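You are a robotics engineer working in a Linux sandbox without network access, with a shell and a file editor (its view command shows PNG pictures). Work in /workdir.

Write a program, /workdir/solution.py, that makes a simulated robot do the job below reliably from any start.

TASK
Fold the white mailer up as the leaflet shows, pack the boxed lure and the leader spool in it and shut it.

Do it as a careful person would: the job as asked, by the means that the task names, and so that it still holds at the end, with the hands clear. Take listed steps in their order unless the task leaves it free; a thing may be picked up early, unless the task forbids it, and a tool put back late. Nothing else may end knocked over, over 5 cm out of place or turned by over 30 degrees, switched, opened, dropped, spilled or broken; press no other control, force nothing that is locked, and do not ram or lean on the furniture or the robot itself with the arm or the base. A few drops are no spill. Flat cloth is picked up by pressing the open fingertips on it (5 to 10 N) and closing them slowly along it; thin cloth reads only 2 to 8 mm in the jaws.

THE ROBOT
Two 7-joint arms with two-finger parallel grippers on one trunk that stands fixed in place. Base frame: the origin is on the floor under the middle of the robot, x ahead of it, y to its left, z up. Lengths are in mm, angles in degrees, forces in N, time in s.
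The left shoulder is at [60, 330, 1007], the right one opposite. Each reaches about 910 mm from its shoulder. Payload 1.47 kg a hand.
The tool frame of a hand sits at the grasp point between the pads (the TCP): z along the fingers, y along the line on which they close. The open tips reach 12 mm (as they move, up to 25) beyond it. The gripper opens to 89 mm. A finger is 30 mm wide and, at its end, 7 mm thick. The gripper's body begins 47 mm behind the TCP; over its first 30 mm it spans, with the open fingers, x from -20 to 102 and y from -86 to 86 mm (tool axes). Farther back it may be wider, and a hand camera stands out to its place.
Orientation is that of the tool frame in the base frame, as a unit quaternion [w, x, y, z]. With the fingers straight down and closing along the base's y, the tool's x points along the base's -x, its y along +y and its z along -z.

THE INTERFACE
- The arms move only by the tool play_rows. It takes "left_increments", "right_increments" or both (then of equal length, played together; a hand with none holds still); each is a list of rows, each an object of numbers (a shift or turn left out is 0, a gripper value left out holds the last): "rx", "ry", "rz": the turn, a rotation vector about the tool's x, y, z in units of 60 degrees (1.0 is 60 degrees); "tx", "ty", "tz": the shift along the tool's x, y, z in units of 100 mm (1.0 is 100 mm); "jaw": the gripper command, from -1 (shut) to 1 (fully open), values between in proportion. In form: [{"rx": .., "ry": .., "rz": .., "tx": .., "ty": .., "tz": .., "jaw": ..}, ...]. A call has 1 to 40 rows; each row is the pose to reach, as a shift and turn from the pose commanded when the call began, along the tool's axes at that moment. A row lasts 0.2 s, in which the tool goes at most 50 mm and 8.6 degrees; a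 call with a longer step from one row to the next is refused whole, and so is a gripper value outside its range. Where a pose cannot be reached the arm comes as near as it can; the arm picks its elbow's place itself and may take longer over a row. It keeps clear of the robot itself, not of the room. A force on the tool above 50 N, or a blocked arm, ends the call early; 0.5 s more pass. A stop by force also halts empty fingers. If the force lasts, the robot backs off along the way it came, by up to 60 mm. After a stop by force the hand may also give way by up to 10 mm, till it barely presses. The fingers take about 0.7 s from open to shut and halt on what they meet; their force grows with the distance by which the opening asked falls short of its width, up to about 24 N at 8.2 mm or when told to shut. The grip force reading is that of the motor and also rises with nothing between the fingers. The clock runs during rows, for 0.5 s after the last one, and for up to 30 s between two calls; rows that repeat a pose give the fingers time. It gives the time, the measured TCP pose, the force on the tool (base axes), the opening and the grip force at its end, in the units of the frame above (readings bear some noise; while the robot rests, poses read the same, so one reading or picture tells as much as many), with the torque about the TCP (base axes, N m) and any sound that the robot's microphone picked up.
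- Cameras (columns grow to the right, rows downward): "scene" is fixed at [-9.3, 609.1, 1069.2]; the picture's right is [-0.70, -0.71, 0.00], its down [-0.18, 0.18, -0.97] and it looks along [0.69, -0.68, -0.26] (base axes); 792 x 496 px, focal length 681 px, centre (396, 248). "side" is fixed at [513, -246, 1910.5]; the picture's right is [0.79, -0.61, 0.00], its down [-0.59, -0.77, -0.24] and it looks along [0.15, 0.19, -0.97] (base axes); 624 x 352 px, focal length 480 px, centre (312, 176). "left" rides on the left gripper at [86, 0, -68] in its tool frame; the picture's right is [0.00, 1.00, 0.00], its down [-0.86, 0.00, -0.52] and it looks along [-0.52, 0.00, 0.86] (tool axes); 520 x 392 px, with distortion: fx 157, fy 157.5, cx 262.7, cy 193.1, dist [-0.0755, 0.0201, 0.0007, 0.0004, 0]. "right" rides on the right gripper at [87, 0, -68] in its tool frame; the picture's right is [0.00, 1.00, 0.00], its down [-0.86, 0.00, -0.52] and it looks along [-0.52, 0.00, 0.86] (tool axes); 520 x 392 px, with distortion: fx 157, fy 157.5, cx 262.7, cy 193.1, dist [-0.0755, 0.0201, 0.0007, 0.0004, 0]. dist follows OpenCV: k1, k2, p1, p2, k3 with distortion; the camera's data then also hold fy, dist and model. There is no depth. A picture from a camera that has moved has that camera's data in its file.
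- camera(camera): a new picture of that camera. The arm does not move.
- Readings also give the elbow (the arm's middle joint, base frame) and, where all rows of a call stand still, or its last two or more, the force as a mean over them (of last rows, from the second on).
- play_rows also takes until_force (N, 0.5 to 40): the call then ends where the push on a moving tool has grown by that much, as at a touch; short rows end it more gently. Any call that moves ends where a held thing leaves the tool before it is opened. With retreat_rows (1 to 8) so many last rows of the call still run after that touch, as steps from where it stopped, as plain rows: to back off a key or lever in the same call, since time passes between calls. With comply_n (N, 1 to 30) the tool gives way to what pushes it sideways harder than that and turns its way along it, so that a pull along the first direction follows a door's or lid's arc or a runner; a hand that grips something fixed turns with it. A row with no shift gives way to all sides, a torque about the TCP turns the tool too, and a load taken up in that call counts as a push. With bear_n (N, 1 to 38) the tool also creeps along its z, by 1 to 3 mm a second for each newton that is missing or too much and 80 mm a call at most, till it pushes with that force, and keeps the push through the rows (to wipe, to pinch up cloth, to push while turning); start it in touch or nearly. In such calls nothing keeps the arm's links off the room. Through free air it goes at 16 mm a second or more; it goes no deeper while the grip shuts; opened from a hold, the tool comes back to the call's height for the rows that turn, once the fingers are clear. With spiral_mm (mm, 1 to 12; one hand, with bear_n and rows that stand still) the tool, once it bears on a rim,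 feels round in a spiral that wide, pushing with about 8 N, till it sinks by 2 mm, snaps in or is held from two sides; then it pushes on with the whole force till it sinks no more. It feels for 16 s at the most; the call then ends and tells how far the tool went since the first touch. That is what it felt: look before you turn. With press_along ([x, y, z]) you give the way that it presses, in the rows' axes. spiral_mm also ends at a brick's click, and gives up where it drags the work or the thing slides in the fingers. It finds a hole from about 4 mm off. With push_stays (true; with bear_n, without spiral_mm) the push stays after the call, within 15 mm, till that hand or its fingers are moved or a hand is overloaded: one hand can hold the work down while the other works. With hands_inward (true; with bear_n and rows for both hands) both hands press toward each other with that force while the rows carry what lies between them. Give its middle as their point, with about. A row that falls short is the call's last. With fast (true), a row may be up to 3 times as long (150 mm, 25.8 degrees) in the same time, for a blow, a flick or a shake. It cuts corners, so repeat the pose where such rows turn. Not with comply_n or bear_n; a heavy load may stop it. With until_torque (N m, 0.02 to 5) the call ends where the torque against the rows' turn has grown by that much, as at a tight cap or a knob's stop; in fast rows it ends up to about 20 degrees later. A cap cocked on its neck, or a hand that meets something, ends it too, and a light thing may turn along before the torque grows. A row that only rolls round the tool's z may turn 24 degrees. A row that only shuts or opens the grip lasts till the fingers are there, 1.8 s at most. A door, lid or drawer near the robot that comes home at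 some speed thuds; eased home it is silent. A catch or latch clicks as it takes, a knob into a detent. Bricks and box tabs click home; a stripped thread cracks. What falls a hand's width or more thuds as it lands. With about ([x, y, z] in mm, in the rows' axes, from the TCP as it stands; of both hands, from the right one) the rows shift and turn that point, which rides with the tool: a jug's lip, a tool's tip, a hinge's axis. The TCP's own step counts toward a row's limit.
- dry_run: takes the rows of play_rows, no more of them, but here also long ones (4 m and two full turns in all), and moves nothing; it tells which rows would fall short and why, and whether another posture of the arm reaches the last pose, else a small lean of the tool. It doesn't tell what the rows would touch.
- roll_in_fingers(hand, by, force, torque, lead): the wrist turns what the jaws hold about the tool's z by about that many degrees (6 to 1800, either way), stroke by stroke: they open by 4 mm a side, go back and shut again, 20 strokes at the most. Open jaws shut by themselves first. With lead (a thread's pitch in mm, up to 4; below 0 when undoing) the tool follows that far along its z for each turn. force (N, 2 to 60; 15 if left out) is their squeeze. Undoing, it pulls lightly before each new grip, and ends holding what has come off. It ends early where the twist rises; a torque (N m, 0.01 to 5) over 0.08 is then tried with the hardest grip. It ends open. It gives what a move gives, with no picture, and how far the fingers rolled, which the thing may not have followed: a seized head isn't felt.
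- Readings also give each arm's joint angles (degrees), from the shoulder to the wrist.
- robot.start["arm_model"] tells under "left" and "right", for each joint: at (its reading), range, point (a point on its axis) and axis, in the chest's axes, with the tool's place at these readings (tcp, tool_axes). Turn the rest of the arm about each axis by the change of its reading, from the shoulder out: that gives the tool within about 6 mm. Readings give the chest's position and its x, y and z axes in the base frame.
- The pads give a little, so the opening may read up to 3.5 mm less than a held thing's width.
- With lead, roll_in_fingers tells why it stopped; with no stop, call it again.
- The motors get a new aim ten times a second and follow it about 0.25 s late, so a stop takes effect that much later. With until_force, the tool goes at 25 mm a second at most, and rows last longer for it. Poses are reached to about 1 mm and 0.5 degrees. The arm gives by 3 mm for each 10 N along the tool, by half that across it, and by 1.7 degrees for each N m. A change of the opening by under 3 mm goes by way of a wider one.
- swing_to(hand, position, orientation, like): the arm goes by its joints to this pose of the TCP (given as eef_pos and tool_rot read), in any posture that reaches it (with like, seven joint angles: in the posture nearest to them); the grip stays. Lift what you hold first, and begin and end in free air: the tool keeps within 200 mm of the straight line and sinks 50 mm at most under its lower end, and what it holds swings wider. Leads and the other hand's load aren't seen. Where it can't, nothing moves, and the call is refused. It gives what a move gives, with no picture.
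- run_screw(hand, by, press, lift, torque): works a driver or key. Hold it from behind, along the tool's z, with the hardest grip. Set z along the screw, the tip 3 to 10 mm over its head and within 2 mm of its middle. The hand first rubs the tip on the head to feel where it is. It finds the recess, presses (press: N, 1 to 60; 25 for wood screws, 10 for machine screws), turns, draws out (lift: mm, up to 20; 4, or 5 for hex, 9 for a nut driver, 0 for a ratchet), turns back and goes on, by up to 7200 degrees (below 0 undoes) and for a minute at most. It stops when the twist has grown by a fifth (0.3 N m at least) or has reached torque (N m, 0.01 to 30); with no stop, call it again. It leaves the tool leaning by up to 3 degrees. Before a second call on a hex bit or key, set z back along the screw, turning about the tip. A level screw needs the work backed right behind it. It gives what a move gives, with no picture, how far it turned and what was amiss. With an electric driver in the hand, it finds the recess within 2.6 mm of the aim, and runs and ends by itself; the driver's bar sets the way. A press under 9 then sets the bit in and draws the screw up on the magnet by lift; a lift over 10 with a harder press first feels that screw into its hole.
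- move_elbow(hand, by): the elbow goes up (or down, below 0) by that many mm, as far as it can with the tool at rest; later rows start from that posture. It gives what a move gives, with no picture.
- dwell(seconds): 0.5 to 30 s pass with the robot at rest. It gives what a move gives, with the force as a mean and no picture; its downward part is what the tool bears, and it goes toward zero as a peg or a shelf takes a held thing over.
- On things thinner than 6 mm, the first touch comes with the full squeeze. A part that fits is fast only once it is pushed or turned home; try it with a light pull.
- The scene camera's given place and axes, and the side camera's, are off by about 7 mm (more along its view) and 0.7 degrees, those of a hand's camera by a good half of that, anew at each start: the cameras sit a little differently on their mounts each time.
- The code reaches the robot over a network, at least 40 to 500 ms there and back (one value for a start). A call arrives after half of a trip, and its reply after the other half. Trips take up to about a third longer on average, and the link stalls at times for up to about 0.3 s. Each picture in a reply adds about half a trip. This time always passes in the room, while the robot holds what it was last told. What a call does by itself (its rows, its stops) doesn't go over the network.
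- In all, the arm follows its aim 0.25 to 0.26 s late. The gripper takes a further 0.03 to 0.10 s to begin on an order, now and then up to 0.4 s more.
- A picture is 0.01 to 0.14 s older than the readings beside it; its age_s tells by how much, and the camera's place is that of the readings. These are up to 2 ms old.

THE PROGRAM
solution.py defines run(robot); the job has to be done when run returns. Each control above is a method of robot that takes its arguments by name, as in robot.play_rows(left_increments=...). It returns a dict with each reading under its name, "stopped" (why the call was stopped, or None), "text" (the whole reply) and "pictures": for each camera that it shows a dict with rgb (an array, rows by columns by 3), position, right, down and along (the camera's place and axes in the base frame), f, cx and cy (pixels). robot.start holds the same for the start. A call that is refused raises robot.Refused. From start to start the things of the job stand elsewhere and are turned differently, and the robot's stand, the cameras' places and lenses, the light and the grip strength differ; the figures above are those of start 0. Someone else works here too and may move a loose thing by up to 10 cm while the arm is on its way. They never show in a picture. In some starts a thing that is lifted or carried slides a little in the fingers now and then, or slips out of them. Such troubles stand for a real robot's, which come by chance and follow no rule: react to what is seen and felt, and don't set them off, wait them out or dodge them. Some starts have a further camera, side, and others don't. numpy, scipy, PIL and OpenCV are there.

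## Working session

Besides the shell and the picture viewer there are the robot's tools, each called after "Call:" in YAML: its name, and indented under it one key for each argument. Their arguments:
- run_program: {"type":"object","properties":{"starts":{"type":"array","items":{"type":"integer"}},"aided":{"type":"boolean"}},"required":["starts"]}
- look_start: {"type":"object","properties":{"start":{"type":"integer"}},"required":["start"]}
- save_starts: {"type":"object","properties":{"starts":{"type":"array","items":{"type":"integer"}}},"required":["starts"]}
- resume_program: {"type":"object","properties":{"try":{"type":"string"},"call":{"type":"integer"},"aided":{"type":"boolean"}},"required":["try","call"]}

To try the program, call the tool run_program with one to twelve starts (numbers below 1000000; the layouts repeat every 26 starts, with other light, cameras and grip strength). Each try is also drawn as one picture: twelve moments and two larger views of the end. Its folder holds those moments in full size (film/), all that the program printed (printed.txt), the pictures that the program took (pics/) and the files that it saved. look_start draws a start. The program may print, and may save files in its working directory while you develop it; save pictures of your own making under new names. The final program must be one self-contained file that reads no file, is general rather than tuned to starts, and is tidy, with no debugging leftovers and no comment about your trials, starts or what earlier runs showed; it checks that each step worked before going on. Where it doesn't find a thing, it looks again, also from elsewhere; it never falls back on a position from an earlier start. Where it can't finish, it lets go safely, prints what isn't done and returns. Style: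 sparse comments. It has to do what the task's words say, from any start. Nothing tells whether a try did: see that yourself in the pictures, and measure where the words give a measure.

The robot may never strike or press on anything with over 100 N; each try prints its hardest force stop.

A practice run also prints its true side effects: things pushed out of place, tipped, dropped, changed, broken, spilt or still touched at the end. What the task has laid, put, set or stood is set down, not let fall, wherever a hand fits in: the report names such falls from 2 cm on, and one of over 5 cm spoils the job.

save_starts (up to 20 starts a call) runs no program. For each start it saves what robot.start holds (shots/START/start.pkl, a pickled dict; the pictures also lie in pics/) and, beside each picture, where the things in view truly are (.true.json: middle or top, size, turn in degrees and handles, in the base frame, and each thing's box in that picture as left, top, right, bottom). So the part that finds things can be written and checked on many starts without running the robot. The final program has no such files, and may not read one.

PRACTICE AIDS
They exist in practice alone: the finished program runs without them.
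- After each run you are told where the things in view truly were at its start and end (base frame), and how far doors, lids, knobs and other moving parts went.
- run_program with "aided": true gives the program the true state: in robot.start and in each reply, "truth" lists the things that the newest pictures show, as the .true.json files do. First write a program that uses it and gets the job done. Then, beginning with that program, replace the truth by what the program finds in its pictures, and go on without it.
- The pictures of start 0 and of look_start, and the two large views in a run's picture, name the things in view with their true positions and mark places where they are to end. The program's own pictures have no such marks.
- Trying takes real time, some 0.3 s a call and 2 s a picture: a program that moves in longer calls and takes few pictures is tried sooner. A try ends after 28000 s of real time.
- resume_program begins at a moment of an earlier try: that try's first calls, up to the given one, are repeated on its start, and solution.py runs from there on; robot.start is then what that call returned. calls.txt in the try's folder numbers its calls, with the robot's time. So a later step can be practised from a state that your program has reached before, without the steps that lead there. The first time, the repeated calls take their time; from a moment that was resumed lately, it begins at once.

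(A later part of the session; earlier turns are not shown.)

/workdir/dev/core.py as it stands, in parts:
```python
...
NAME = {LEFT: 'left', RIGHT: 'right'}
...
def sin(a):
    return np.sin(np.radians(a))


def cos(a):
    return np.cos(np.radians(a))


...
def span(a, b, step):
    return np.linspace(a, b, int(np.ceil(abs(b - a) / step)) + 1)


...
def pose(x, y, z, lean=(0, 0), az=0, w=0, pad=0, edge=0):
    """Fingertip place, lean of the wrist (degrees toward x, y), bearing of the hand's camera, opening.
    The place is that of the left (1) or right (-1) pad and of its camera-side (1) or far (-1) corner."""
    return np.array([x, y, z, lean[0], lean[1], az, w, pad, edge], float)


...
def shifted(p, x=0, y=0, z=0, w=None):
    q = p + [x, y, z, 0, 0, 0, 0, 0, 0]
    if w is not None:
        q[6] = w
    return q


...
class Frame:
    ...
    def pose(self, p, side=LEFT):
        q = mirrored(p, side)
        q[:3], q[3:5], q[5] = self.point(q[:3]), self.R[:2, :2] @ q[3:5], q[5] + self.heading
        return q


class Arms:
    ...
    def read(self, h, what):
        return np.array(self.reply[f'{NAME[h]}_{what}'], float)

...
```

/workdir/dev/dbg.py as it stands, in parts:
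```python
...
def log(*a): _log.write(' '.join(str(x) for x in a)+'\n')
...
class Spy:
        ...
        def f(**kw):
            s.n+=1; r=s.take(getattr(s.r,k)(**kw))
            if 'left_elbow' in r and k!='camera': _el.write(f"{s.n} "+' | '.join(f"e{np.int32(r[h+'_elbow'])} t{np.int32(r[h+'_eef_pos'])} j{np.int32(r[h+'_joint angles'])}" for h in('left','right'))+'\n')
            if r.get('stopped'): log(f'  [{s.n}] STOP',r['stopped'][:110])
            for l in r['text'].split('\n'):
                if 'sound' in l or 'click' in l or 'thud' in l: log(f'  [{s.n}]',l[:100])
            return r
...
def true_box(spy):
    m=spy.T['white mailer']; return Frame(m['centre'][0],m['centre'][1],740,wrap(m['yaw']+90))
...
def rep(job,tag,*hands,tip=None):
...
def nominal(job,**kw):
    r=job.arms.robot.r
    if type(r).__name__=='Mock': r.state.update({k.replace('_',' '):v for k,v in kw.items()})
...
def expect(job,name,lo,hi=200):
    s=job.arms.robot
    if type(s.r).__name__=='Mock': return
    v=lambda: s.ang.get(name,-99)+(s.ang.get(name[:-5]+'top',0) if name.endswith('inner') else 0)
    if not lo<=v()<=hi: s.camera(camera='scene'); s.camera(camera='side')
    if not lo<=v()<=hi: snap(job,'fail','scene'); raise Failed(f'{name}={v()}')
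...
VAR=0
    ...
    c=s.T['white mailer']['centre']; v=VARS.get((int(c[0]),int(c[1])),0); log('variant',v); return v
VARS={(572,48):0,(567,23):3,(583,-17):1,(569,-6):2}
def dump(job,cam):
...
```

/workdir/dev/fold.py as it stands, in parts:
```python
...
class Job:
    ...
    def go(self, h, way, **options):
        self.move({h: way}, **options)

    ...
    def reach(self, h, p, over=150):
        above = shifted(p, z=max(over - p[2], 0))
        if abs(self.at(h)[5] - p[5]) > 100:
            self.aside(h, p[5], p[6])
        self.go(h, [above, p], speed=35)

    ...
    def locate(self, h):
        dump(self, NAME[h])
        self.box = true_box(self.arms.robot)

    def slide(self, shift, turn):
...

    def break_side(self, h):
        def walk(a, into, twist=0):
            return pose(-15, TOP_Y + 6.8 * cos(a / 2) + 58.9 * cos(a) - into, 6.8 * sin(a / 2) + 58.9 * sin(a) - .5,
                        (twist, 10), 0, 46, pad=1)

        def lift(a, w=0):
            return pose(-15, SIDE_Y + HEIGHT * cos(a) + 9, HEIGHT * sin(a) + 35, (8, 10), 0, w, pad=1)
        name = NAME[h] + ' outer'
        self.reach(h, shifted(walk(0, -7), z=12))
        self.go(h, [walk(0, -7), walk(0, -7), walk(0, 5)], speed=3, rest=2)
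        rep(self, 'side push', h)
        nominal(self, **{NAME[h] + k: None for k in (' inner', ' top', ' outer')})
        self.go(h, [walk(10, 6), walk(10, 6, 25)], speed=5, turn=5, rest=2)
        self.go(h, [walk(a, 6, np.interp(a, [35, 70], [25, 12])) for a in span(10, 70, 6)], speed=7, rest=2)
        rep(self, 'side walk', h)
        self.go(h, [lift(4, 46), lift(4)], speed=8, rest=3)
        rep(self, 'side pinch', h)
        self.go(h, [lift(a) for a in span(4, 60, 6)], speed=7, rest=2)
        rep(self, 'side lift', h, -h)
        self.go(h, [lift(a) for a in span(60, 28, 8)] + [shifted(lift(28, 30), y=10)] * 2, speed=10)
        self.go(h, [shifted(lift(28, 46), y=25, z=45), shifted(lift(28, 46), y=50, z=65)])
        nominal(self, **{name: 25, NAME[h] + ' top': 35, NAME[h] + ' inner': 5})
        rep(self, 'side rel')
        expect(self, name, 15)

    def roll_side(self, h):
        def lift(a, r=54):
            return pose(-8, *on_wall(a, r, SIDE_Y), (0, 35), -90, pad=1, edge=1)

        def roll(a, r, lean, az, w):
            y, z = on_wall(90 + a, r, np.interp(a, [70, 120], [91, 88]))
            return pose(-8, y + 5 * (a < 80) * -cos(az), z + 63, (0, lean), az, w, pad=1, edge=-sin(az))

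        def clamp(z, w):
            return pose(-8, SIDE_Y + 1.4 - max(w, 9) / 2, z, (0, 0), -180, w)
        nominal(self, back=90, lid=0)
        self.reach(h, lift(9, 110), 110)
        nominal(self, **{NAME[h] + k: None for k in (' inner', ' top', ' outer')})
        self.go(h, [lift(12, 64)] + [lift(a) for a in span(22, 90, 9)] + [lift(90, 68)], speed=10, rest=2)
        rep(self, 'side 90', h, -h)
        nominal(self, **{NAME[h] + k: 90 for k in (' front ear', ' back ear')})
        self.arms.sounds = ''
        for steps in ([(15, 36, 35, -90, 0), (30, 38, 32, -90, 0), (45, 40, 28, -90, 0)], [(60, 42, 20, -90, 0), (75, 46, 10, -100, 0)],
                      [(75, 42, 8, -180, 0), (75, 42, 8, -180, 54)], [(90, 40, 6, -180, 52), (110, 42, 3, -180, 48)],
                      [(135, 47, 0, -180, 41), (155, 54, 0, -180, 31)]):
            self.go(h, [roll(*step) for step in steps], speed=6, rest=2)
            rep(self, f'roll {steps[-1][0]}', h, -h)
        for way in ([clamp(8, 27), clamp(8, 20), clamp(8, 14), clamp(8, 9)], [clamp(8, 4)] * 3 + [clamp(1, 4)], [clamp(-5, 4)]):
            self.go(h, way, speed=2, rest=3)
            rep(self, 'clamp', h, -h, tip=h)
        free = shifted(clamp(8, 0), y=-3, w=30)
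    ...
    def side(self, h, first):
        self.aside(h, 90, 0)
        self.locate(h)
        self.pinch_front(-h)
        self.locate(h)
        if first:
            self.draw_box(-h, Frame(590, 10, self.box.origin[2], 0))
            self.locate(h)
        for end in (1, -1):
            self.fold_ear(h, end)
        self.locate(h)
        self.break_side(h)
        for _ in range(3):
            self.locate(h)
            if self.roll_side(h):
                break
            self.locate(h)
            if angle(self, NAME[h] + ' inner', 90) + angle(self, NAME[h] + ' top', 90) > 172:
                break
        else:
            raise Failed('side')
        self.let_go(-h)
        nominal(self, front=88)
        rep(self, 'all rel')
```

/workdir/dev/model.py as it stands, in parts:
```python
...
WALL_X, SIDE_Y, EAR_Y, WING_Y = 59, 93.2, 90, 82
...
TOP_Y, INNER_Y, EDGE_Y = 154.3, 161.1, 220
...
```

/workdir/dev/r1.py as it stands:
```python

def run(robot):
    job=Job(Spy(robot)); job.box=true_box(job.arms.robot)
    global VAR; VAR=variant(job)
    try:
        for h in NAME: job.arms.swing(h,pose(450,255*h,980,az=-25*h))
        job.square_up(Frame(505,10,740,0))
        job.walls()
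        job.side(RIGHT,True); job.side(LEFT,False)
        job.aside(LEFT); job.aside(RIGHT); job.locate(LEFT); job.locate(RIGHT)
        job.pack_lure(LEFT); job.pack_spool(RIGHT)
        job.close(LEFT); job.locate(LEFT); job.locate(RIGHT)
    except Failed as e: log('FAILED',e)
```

```bash
cd /workdir; for d in runs/04[4-9]_* runs/050_*; do echo == $d; grep -E 'side (push|walk|pinch|lift|rel)|roll (45|155)' $d/log.txt | grep -v 'rel:$' | sed -E 's/(lf|rf|lb|rb)e=[-0-9]+ ?//g; s/M\[.*//' | cut -c1-110 | awk '/side push/{n=0} n<7{print} {n++}'; done | grep -v pinch | head -150
```

```text
== runs/044_start13
[69] side push: rF[ 0.7 -6.8  2. ] w47 
[71] side walk: rF[ 0.7 -2.   0.9] w46 ro=8 ri=20 rt=42
[73] side lift: rF[-1.2 -0.2 -2.9] w3 lF[ 1.2 -0.9  8. ] w4 lo=2 B=83 ro=58 ri=4 rt=17 
[75] side rel: ro=25 ri=9 rt=23 
[79] roll 45: rF[-0.5 -1.9  0.7] w0 lF[ 0.8 -0.5  7.8] w3 ro=90 ri=11 rt=34
[96] side rel: ri=56 rt=53
== runs/044_start23
[69] side push: rF[-0.1 -7.2  2.8] w46
[71] side walk: rF[-0.  -2.   0.6] w45 ri=47 rt=20 ro=6 
[73] side lift: rF[-0.8 -0.7 -2.4] w3 lF[1.  0.5 6.5] w3 ri=16 rt=6 ro=58 B=82 
[75] side rel: ri=27 rt=8 ro=25 
[79] roll 45: rF[ 1.3 -8.3 -2.5] w0 lF[-1.8  5.8  9.7] w3 rt=16 ro=90 lo=2 
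[96] side rel: ri=67 rt=37 
== runs/045_start13
== runs/046_start13
[69] side push: rF[ 1.  -7.3  1.9] w47 
[71] side walk: rF[ 0.5 -1.6  1.1] w46 ro=7 ri=40 rt=25
[73] side lift: rF[-0.9 -0.1 -3.5] w3 lF[ 0.9 -0.7  7.8] w3 B=82 ro=58 ri=11 rt=10 
[75] side rel: ro=25 ri=20 rt=14 
[79] roll 45: rF[ 1.1 -9.9 -3.8] w0 lF[-2.8  7.  12. ] w3 lo=2 ro=90 ri=4 rt=16 
[87] roll 155: rF[0.6 1.  1.6] w31 lF[0.1 1.3 7. ] w3 B=84 ri=65 rt=91
[122] side push: lF[-1.1  6.9  4.5] w48
[124] side walk: lF[0.7 1.5 1.3] w46 li=43 lt=22 lo=6 
[126] side lift: lF[-0.5 -0.6 -4. ] w3 rF[ 0.6 -0.4  7.6] w3 li=15 lt=8 lo=57 B=83 
[128] side rel: li=23 lt=10 lo=26 
[132] roll 45: lF[0.7 1.3 1.1] w0 rF[-0.3 -1.1  7.5] w3 li=31 lt=17 lo=90 
[140] roll 155: lF[-0.  -1.   0.9] w32 rF[-0.2 -0.2  6.8] w3 li=130
== runs/046_start23
[64] side push: rF[-0.  -6.7  2.3] w47
[66] side walk: rF[ 0.2 -1.9  1.2] w46 ri=23 rt=40 ro=8 
[68] side lift: rF[-0.7 -0.8 -2. ] w3 lF[ 1.1 -0.6  8.2] w3 ri=5 rt=18 ro=56 lo=2 
[70] side rel: ri=10 rt=23 ro=25 B=83
[74] roll 45: rF[-0.  -0.9  0.8] w0 lF[ 1.1 -0.8  8. ] w3 ri=12 rt=33 ro=90 
[82] roll 155: rF[0.2 1.2 0.9] w31 lF[ 0.7 -0.5  7.3] w3 ri=63 rt=92 B=85
[119] side push: lF[0.  6.6 2.6] w47
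[121] side walk: lF[0.1 1.2 0.2] w46 li=45 lt=23 lo=6 
[123] side lift: lF[-0.9  0.7 -2.4] w3 rF[ 1.5 -0.2  6.9] w3 B=84 li=14 lt=7 lo=58 
[125] side rel: li=24 lt=10 lo=26 
[129] roll 45: lF[-0.4  4.   0.9] w0 rF[-0.1 -1.9  8.1] w3 li=22 lt=17 lo=90
[137] roll 155: lF[ 0.2 -0.6  2.2] w31 rF[ 0.1 -0.2  6.5] w3 B=86 li=58 lt=96 
== runs/048_start39
[69] side push: rF[-0.9 -7.2  4.4] w47 
[71] side walk: rF[ 0.2 -2.1  1.1] w46 ro=6 ri=20 rt=47
[73] side lift: rF[-0.6 -2.6 -0.1] w3 lF[1.7 1.3 3.5] w3 B=83 ro=55 ri=2 rt=22 
[75] side rel: ro=23 ri=7 rt=29 
[82] roll 155: rF[-0.  -0.4  8.6] w39 lF[ 0.2 -1.3  0. ] w3 B=85 ro=87 ri=11 rt=93 
[90] side rel: ri=7 rt=58 
== runs/048_start49
[64] side push: rF[-0.2 -6.8  2.3] w47
[66] side walk: rF[ 0.2 -3.3  3.2] w46 ri=22 rt=42 ro=7 
[68] side lift: rF[-2.5 -1.6 -0.5] w3 lF[2.  0.3 4.9] w3 ri=5 rt=20 ro=53 B=84 lo=2 
[70] side rel: ri=9 rt=24 ro=22 
[77] roll 155: rF[-0.1  1.4  1. ] w31 lF[-0.1 -1.3 -0. ] w3 ri=61 rt=94 ro=89
[105] side push: lF[0.4 7.6 2.1] w47
[107] side walk: lF[0.5 1.9 1.3] w46 lt=18 lo=6 li=50 
[109] side lift: lF[-1.   0.5 -2.7] w3 rF[ 1.5 -0.7  6.9] w3 lt=6 lo=58 li=16 
[111] side rel: B=84 lt=7 lo=32 li=27 
[118] roll 155: lF[-0.6 -1.2  1.1] w32 rF[-0.3 -1.4  6.3] w3 lt=89 lo=90 li=66
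== runs/049_start49
== runs/050_start10
[71] side push: rF[-0.  -7.2  2.8] w48
[73] side walk: rF[ 0.2 -1.3  0.5] w46 ri=38 rt=27 ro=8 
[75] side lift: rF[-0.9 -2.4  0.6] w3 lF[1.6 1.1 3.1] w3 ri=11 rt=14 ro=54 lo=2 
[77] side rel: ri=18 rt=16 ro=24 B=84
[81] roll 45: rF[-0.1 -2.8  1.6] w0 lF[0.4 1.2 1.9] w3 ri=24 rt=23 ro=90
[85] roll 155: rF[-0.5  1.3  0.7] w31 lF[ 0.6 -1.   0. ] w3 ri=66 rt=90
[111] side push: lF[-0.8  7.3  4. ] w47
[113] side walk: lF[0.6 1.5 1. ] w46 lo=7 lt=20 li=45 
[115] side lift: lF[-0.7 -0.5 -4.3] w3 rF[0.7 0.1 7.4] w3 lo=58 lt=6 li=15 
[117] side rel: lo=32 lt=9 li=24 
[121] roll 45: lF[-0.3  0.2  0.6] w0 rF[-0.1 -0.3  7.2] w3 lo=90 lt=15 li=34
[125] roll 155: lF[ 0.6 -1.4  1.3] w30 rF[-0.1 -0.4  6.3] w3 lo=90 lt=21 li=133
== runs/050_start13
[70] side push: rF[-1.1 -6.4  2.3] w47 
[72] side walk: rF[-0.1 -1.6  0.8] w46 ro=6 ri=39 rt=28
[74] side lift: rF[-2.5 -1.2 -1.8] w3 lF[ 1.3 -0.1  8.8] w3 B=82 ro=56 ri=12 rt=12 
[76] side rel: ro=32 ri=19 rt=15 
[80] roll 45: rF[ 0.4 -2.   0.8] w0 lF[0.3 1.6 8.3] w3 ri=21 rt=21
[84] roll 155: rF[-0.   0.9  1.8] w31 lF[0.5 1.7 8.7] w3 B=85 ri=63 rt=92 
[109] side push: lF[0.3 7.  2.4] w48 
[111] side walk: lF[0.4 1.7 1.2] w46 li=43 lt=24 lo=6 
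[113] side lift: lF[-1.6  1.7 -0.3] w3 rF[1.5 0.4 7.4] w3 li=15 lt=8 lo=57 
[115] side rel: li=26 lt=11 lo=28 B=86
[119] roll 45: lF[0.3 0.  1.1] w0 rF[ 0.4 -0.5  7.2] w3 li=38 lt=17
[123] roll 155: lF[-0.5  0.6  2.7] w31 rF[ 0.  -0.7  6.9] w3 li=130 lt=23
== runs/050_start17
[70] side push: rF[-0.6 -6.9  2.9] w47
[72] side walk: rF[ 0.5 -1.8  0.7] w46 ri=49 rt=17 ro=7 
[74] side lift: rF[-1.1 -1.3 -1.8] w3 lF[ 2.  -0.9  7.9] w3 B=82 ri=18 rt=5 ro=56 
[76] side rel: ri=28 ro=25 
[80] roll 45: rF[ 0.2 -1.4  1.3] w0 lF[-0.1  2.3  8.2] w3 ri=30 rt=13 ro=90
[84] roll 155: rF[0.2 2.1 2.1] w31 lF[0.1 1.2 7.4] w3 ri=130 rt=24 ro=90 
== runs/050_start19
[71] side push: rF[-0.1 -6.7  2.7] w47
[73] side walk: rF[ 0.2 -1.8  1.1] w46 ro=7 rt=43 ri=20 
[75] side lift: rF[-0.7 -1.3 -0.9] w3 lF[ 0.8 -0.6  7.7] w3 lo=2 B=84 ro=56 rt=19 ri=3 
[77] side rel: ro=25 rt=25 ri=8 
[81] roll 45: rF[ 0.4 -1.6  1. ] w0 lF[-0.3  2.1  5.4] w3 ro=90 rt=29 ri=14
[85] roll 155: rF[-0.   0.9  1.7] w31 lF[-0.   1.6  5.1] w3 B=85 rt=95 ri=61
[111] side push: lF[0.4 7.  2.3] w47
[113] side walk: lF[0.1 1.4 1.1] w46 lo=7 lt=20 li=47 
[115] side lift: lF[-0.5  0.4 -1.5] w3 rF[ 0.7 -0.4  7.1] w4 lo=57 lt=6 li=17 
[117] side rel: lo=31 lt=8 li=27 
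[121] roll 45: lF[0.4 0.4 0.5] w0 rF[-0.3 -0.6  7.9] w4 lt=13 li=38
[125] roll 155: lF[-0.  -0.8  1.5] w32 rF[-0.6 -0.6  6.9] w4 lt=19 li=135
== runs/050_start23
[69] side push: rF[ 0.2 -6.4  3.9] w47 
[71] side walk: rF[ 0.5 -2.1  1.4] w46 ri=44 rt=22 ro=7
[73] side lift: rF[-0.7 -2.1  0.3] w3 lF[1.2 1.7 2.3] w3 ri=15 rt=7 ro=58 B=82 
[75] side rel: ri=28 rt=10 ro=25 
[79] roll 45: rF[-0.   0.2  0.5] w0 lF[0.6 0.2 2.8] w3 ri=41 rt=16
[83] roll 155: rF[0.1 1.4 1.1] w31 lF[-0.8  0.2  2.7] w3 ri=130 ro=90
```

```bash
cd /workdir/dev; cp fold.py fold_v8.py; python3 - <<'E'
s=open('fold.py').read()
a=s.index('    def break_side'); b=s.index('    def roll_side')
s=s[:a]+'''    def break_side(self, h):
        """A pad pushes on the flat edge and lifts it by friction, so that only the crease at the floor gives."""
        def at(a, into, lean=10, twist=0):
            r = EDGE_Y - SIDE_Y - into - (VAR % 2) * 2 * (a > 6)
            return pose(-15, SIDE_Y + r * cos(a), r * sin(a) - .5, (twist, lean), 0, 46, pad=1)
        name = NAME[h] + ' outer'
        self.reach(h, shifted(at(0, -7), z=12))
        self.go(h, [at(0, -7), at(0, -7), at(0, 5)], speed=3, rest=2)
        rep(self, 'side push', h)
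        nominal(self, **{NAME[h] + k: None for k in (' inner', ' top', ' outer')})
        self.go(h, [at(5, 6.5), at(5, 6.5, 10, 25), at(8, 7.5, 25, 25), at(12, 8, 35, 25)], speed=5, turn=5, rest=2)
        rep(self, 'side twist', h)
        self.go(h, [at(18, 8, 40, 22), at(24, 8.5, 40, 18), at(30, 9, 40, 15)], speed=7, rest=2)
        rep(self, 'side walk', h)
        self.go(h, [at(a, 9 + (a - 30) / 4, 40 - (a - 30) / 3, 12) for a in span(36, 68, 6)], speed=10, rest=2)
        rep(self, 'side lift', h, -h)
        self.go(h, [at(a, 12, 35, 10) for a in span(62, 24, 8)] + [at(22, -15, 35, 10), shifted(at(22, -15, 25, 5), y=20, z=70)], speed=25)
        nominal(self, **{name: 28, NAME[h] + ' top': 2, NAME[h] + ' inner': 2})
        rep(self, 'side rel')
        expect(self, name, 15)

'''+s[b:]
s=s.replace("def lift(a, r=54):","def lift(a, r=62):")
s=s.replace("self.reach(h, lift(9, 110), 110)","self.reach(h, lift(7, 140), 110)")
s=s.replace("[lift(12, 64)] + [lift(a) for a in span(22, 90, 9)] + [lift(90, 68)]","[lift(10, 120), lift(18, 95), lift(30, 78), lift(45, 66)] + [lift(a) for a in span(54, 90, 9)] + [lift(90, 68)]")
s=s.replace("[(15, 36, 35, -90, 0), (30, 38, 32, -90, 0), (45, 40, 28, -90, 0)]","[(12, 28, 35, -90, 0), (28, 30, 32, -90, 0), (45, 36, 28, -90, 0)]")
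s=s.replace("        self.box = true_box(self.arms.robot)\n","        self.box = noisy(true_box(self.arms.robot))\n")
s=s.replace("for _ in range(3):\n            self.locate(h)\n            if self.roll_side","for _ in range(1):\n            self.locate(h)\n            if self.roll_side")
open('fold.py','w').write(s)
s=open('dbg.py').read()
s+='''
_rng=np.random.default_rng()
def noisy(f):
    if NOISE==0: return f
    e=_rng.normal(0,1,3)*[1.1,1.1,.45]; log('   err',e)
    return Frame(f.origin[0]+e[0],f.origin[1]+e[1],f.origin[2],f.heading+e[2])
NOISE=1
'''
s=s.replace("VARS={(572,48):0,(567,23):3,(583,-17):1,(569,-6):2}","VARS={(572,48):0,(567,23):1,(583,-17):0,(569,102):1}")
open('dbg.py','w').write(s)
E
./mk fold.py pack.py shut.py r1.py; python3 mock.py "(505,10,740,0)" 2>&1 | tail -30; cat mock.py | head -120
```

```text
B flip: r.link-table=11
B flip: r.link-table=11
B rel: r.link-table=11
pinch F: l.tip-lw=-0 l.link-T=2
right back ear: r.cam-table=9 r.back-rw=5 r.body-rw=-1 r.link-rw=0
ear rel: r.body-rw=1 r.link-rw=-0 r.back-rw=5
roll 75: r.back-L=4 r.back-T=2
roll 155: r.tip-rbe=2
clamp: r.tip-rbe=2 r.link-rbe=2
clamp: r.tip-rbe=-1 r.link-rbe=-1
clamp: r.tip-rbe=-1 r.link-rbe=-1
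free: r.tip-rbe=-1 r.link-rbe=-1
seat: r.tip-ro=1 r.tip-ri=1
left back ear: l.cam-table=9
roll 75: l.back-L=4 l.back-T=2 l.j7=9
roll 110: l.j7=10
clamp: l.link-lbe=2 l.tip-lbe=2
clamp: l.tip-lbe=-1 l.link-lbe=0
clamp: l.tip-lbe=-1 l.link-lbe=0
free: l.tip-lbe=-1 l.link-lbe=0
seat: l.tip-lo=0 l.tip-li=-0
Traceback (most recent call last):
  File "/workdir/dev/mock.py", line 109, in <module>
    m=Mock(23,eval(sys.argv[1])); G['run'](m); print('rows',m.rows)
                                  ~~~~~~~~^^^
  File "<string>", line 835, in run
  File "<string>", line 684, in pack_lure
  File "<string>", line 651, in drag
  File "<string>", line 351, in true_item
KeyError: 'boxed lure'
import sys, pickle, numpy as np, cv2, os
from scipy.spatial.transform import Rotation as Rot
from scipy.spatial import cKDTree
from kin import Kin
os.chdir('/tmp'); G={}; exec(open('/workdir/solution.py').read(),G)
PANELS,folded,tip_offset=G['PANELS'],G['folded'],G['tip_offset']
def boxes(w):
    t=tip_offset(w,0,0)[2]; B=[]
    for s in (1,-1):
        y=lambda a,b:sorted((s*a,s*b))
        B+=[('tip',(-15,15),y(w/2,w/2+6.5),(t-42,t)),('tip',(-8,8),y(w/2+6.5,w/2+12.5),(t-45,t-11))]
        k=51+35*min(1,w/89)**.8; 
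        for f in (0,.33,.66,1):
            yy=(w/2+16)*(1-f)+k*f; zz=(t-45)*(1-f)-42*f
            B.append(('link',(-14,14),y(max(0,yy-22),yy),(zz-8,zz+4)))
    B+=[('body',(-20,28),(-51,51),(-150,-47)),('cam',(75,105),(-21,21),(-98,-62)),('cam',(28,75),(-8,8),(-125,-95)),('back',(-55,-20),(-30,30),(-118,-82)),('wrist',(-37,37),(-37,37),(-260,-150))]
    return B
_c={}
def cloud(w):
    w=round(w/3)*3
    if w not in _c:
        P=[];L=[]
        for n,*r in boxes(w):
            st=4 if n in('tip','link') else 7
            g=np.stack(np.meshgrid(*[np.linspace(a,b,max(2,int((b-a)/st)+1)) for a,b in r],indexing='ij'),-1)
            m=np.ones(g.shape[:3],bool); m[1:-1,1:-1,1:-1]=False; p=g[m]
            if n=='wrist': p[:,:2]*=37/np.maximum(np.hypot(p[:,0],p[:,1]),37)[:,None]
            P.append(p); L+=[n]*len(p)
        _c[w]=np.vstack(P),np.array(L)
    return _c[w]
def polydist(q,poly):
    a=np.array(poly,float); b=np.roll(a,-1,0); d=b-a; r=q[:,None]-a
    f=np.clip((r*d).sum(-1)/(d*d).sum(-1),0,1); D=np.linalg.norm(r-f[...,None]*d,axis=-1).min(1)
    c=((a[:,1]>q[:,None,1])!=(b[:,1]>q[:,None,1]))&(q[:,None,0]<a[:,0]+(q[:,None,1]-a[:,1])*d[:,0]/np.where(d[:,1]==0,1e-9,d[:,1]))
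    return np.where(c.sum(1)%2==1,0,D)
class Mock:
    mock=True; Refused=Exception
    def __init__(s,n,box):
        s.start=pickle.load(open(f'/workdir/shots/{n}/start.pkl','rb')); s.box=G['Frame'](*box); s.state={}
        s.start['truth']=[dict(name='white mailer',centre=[box[0],box[1],741],yaw=box[3]-90,tilt=0)]
        s.K={h:Kin(s.start,h) for h in('left','right')}; s.P={}; s.w={}; s.J={}
        for h in s.K:
            s.P[h]=np.array(s.start[h+'_eef_pos']),Rot.from_quat(np.roll(s.start[h+'_tool_rot'],-1)).as_matrix(); s.w[h]=89; s.J[h]=s.K[h].fk(s.K[h].q)[2]
        s.bad={}; s.rows=0; s.shots=[]
    def flag(s,k,v): s.bad[k]=min(s.bad.get(k,1e9),v)
    def check(s,moved):
        if 'box' in s.state:
            s.box=b=s.state.pop('box'); s.start['truth'][0].update(centre=b.origin,yaw=b.heading-90); s.skip=True
        T=folded({k:v for k,v in s.state.items() if v is not None}); C={}
        for h in s.K:
            p,R=s.P[h]; c,L=cloud(s.w[h]); X=c@R.T+p; J=s.J[h]
            C[h]=X,np.vstack([np.linspace(J[a],J[b],12) for a,b in((3,4),(4,6))]+[np.linspace(J[6],p-R[:,2]*150,5)])
            X=s.box.local(X)
            for n in('link','body','cam','back','wrist'):
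                z=X[L==n,2].min()
                if z<12: s.flag(f'{h[0]}.{n}-table',z)
            for k,(par,_,_,poly) in PANELS.items():
                if s.state.get(k,0) is None: continue
                Rk,tk=T[k]; q=(X-tk)@Rk; m=np.abs(q[:,2]-1.4)<12
                if not m.any(): continue
                d=np.hypot(polydist(q[m,:2],poly),q[m,2]-1.4)-1.4
                for n in set(L[m]):
                    v=d[L[m]==n].min()
                    if v<(6 if n!='tip' else 3) and not(n=='tip' and abs(Rk[2,2])>.999): s.flag(f'{h[0]}.{n}-{G["SH"].get(k,k)}',v)
        (a,la),(b,lb)=C['left'],C['right']; tb=cKDTree(b[::2])
        d=min(tb.query(a[::2],distance_upper_bound=40)[0].min(),tb.query(la)[0].min()-48,cKDTree(lb).query(a[::3])[0].min()-48,cKDTree(lb).query(la)[0].min()-96)
        if d<30: s.flag('HANDS',d)
    def reply(s):
        r=dict(stopped=None,text='')
        for h in s.K:
            r.update({h+'_eef_pos':s.P[h][0],h+'_tool_rot':np.roll(Rot.from_matrix(s.P[h][1]).as_quat(),1),h+'_gripper_width':s.w[h],h+'_contact_force':np.zeros(3),h+'_joint angles':np.degrees(s.K[h].q)})
        return r
    def play_rows(s,left_increments=None,right_increments=None,**kw):
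        I={h:r for h,r in(('left',left_increments),('right',right_increments)) if r}; P0=dict(s.P)
        for i in range(len(next(iter(I.values())))):
            s.rows+=1
            for h,rows in I.items():
                r=rows[i]; p0,R0=P0[h]; p=p0+R0@np.array([r['tx'],r['ty'],r['tz']])*100; R=R0@Rot.from_rotvec(np.array([r['rx'],r['ry'],r['rz']])*60,degrees=True).as_matrix()
                assert np.linalg.norm(p-s.P[h][0])<50 and np.degrees(Rot.from_matrix(R@s.P[h][1].T).magnitude())<8.6,'step'
                s.P[h]=p,R; s.w[h]=(r['jaw']+1)*44.5; K=s.K[h]; K.q,ep,er,s.J[h]=K.ik6(p,R)
                if ep>1 or er>1: s.flag(h[0]+'.SHORT',-max(ep,er))
                m=np.degrees(np.minimum(K.q-K.lim[:,0],K.lim[:,1]-K.q))
                for j in np.where(m<12)[0]: s.flag(f'{h[0]}.j{j+1}',m[j])
                if abs(np.degrees(K.q[5]))<12: s.flag(h[0]+'.sing',abs(np.degrees(K.q[5])))
                if np.degrees(K.q[3])<50: s.flag(h[0]+'.stretch',np.degrees(K.q[3]))
            s.check(I)
        return s.reply()
    def camera(s,camera): return dict(pictures={camera:None},text='',truth=s.start['truth'])
    def dwell(s,seconds): return s.reply()
    def swing_to(s,hand,position,orientation,like):
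        K=s.K[hand]; R=Rot.from_quat(np.roll(orientation,-1)).as_matrix(); s.P[hand]=np.array(position),R
        K.q,ep,er,s.J[hand]=K.ik6(np.array(position),R,np.radians(like)); s.rows+=15; assert ep<1; return s.reply()
    def note(s,tag):
        if not s.bad and not any(tag.startswith(t) for t in sys.argv[2:]): return
        print(f'{tag}:',' '.join(f'{k}={v:.0f}' for k,v in s.bad.items())); s.bad={}
        if any(tag.startswith(t) for t in sys.argv[2:]): s.shots.append(np.hstack([s.draw(*v,tag) for v in((200,25),(270,5))]))
    def draw(s,az,el,tag):
        V=Rot.from_euler('zy',[-az,el],degrees=True).as_matrix(); im=np.full((330,420,3),255,np.uint8); Fs=[]
        T=folded({k:v or 0 for k,v in s.state.items()})
        for k,(_,_,_,poly) in PANELS.items(): Fs.append((np.c_[poly,[1.4]*len(poly)]@T[k][0].T+T[k][1],(170,215,235)))
        for h in s.K:
            p,R=s.P[h]
            for n,*r in boxes(s.w[h]):
                g=s.box.local(np.stack(np.meshgrid(*r,indexing='ij'),-1).reshape(8,3)@R.T+p)
                for f in((0,1,3,2),(4,5,7,6),(0,1,5,4),(2,3,7,6),(0,2,6,4),(1,3,7,5)): Fs.append((g[list(f)],(200,160,160) if h=='left' else(160,200,160)))
        for X,c in sorted(Fs,key=lambda f:(f[0]@V[0]).mean()):
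            q=np.int32(np.c_[210+X@V[1]*.8,270-X@V[2]*.8]); cv2.fillPoly(im,[q],c); cv2.polylines(im,[q],True,(60,60,60))
        cv2.putText(im,tag,(5,15),0,.5,(0,0,200)); return im
m=Mock(23,eval(sys.argv[1])); G['run'](m); print('rows',m.rows)
if m.shots: cv2.imwrite('/workdir/pics/mock.png',np.vstack(m.shots))
```

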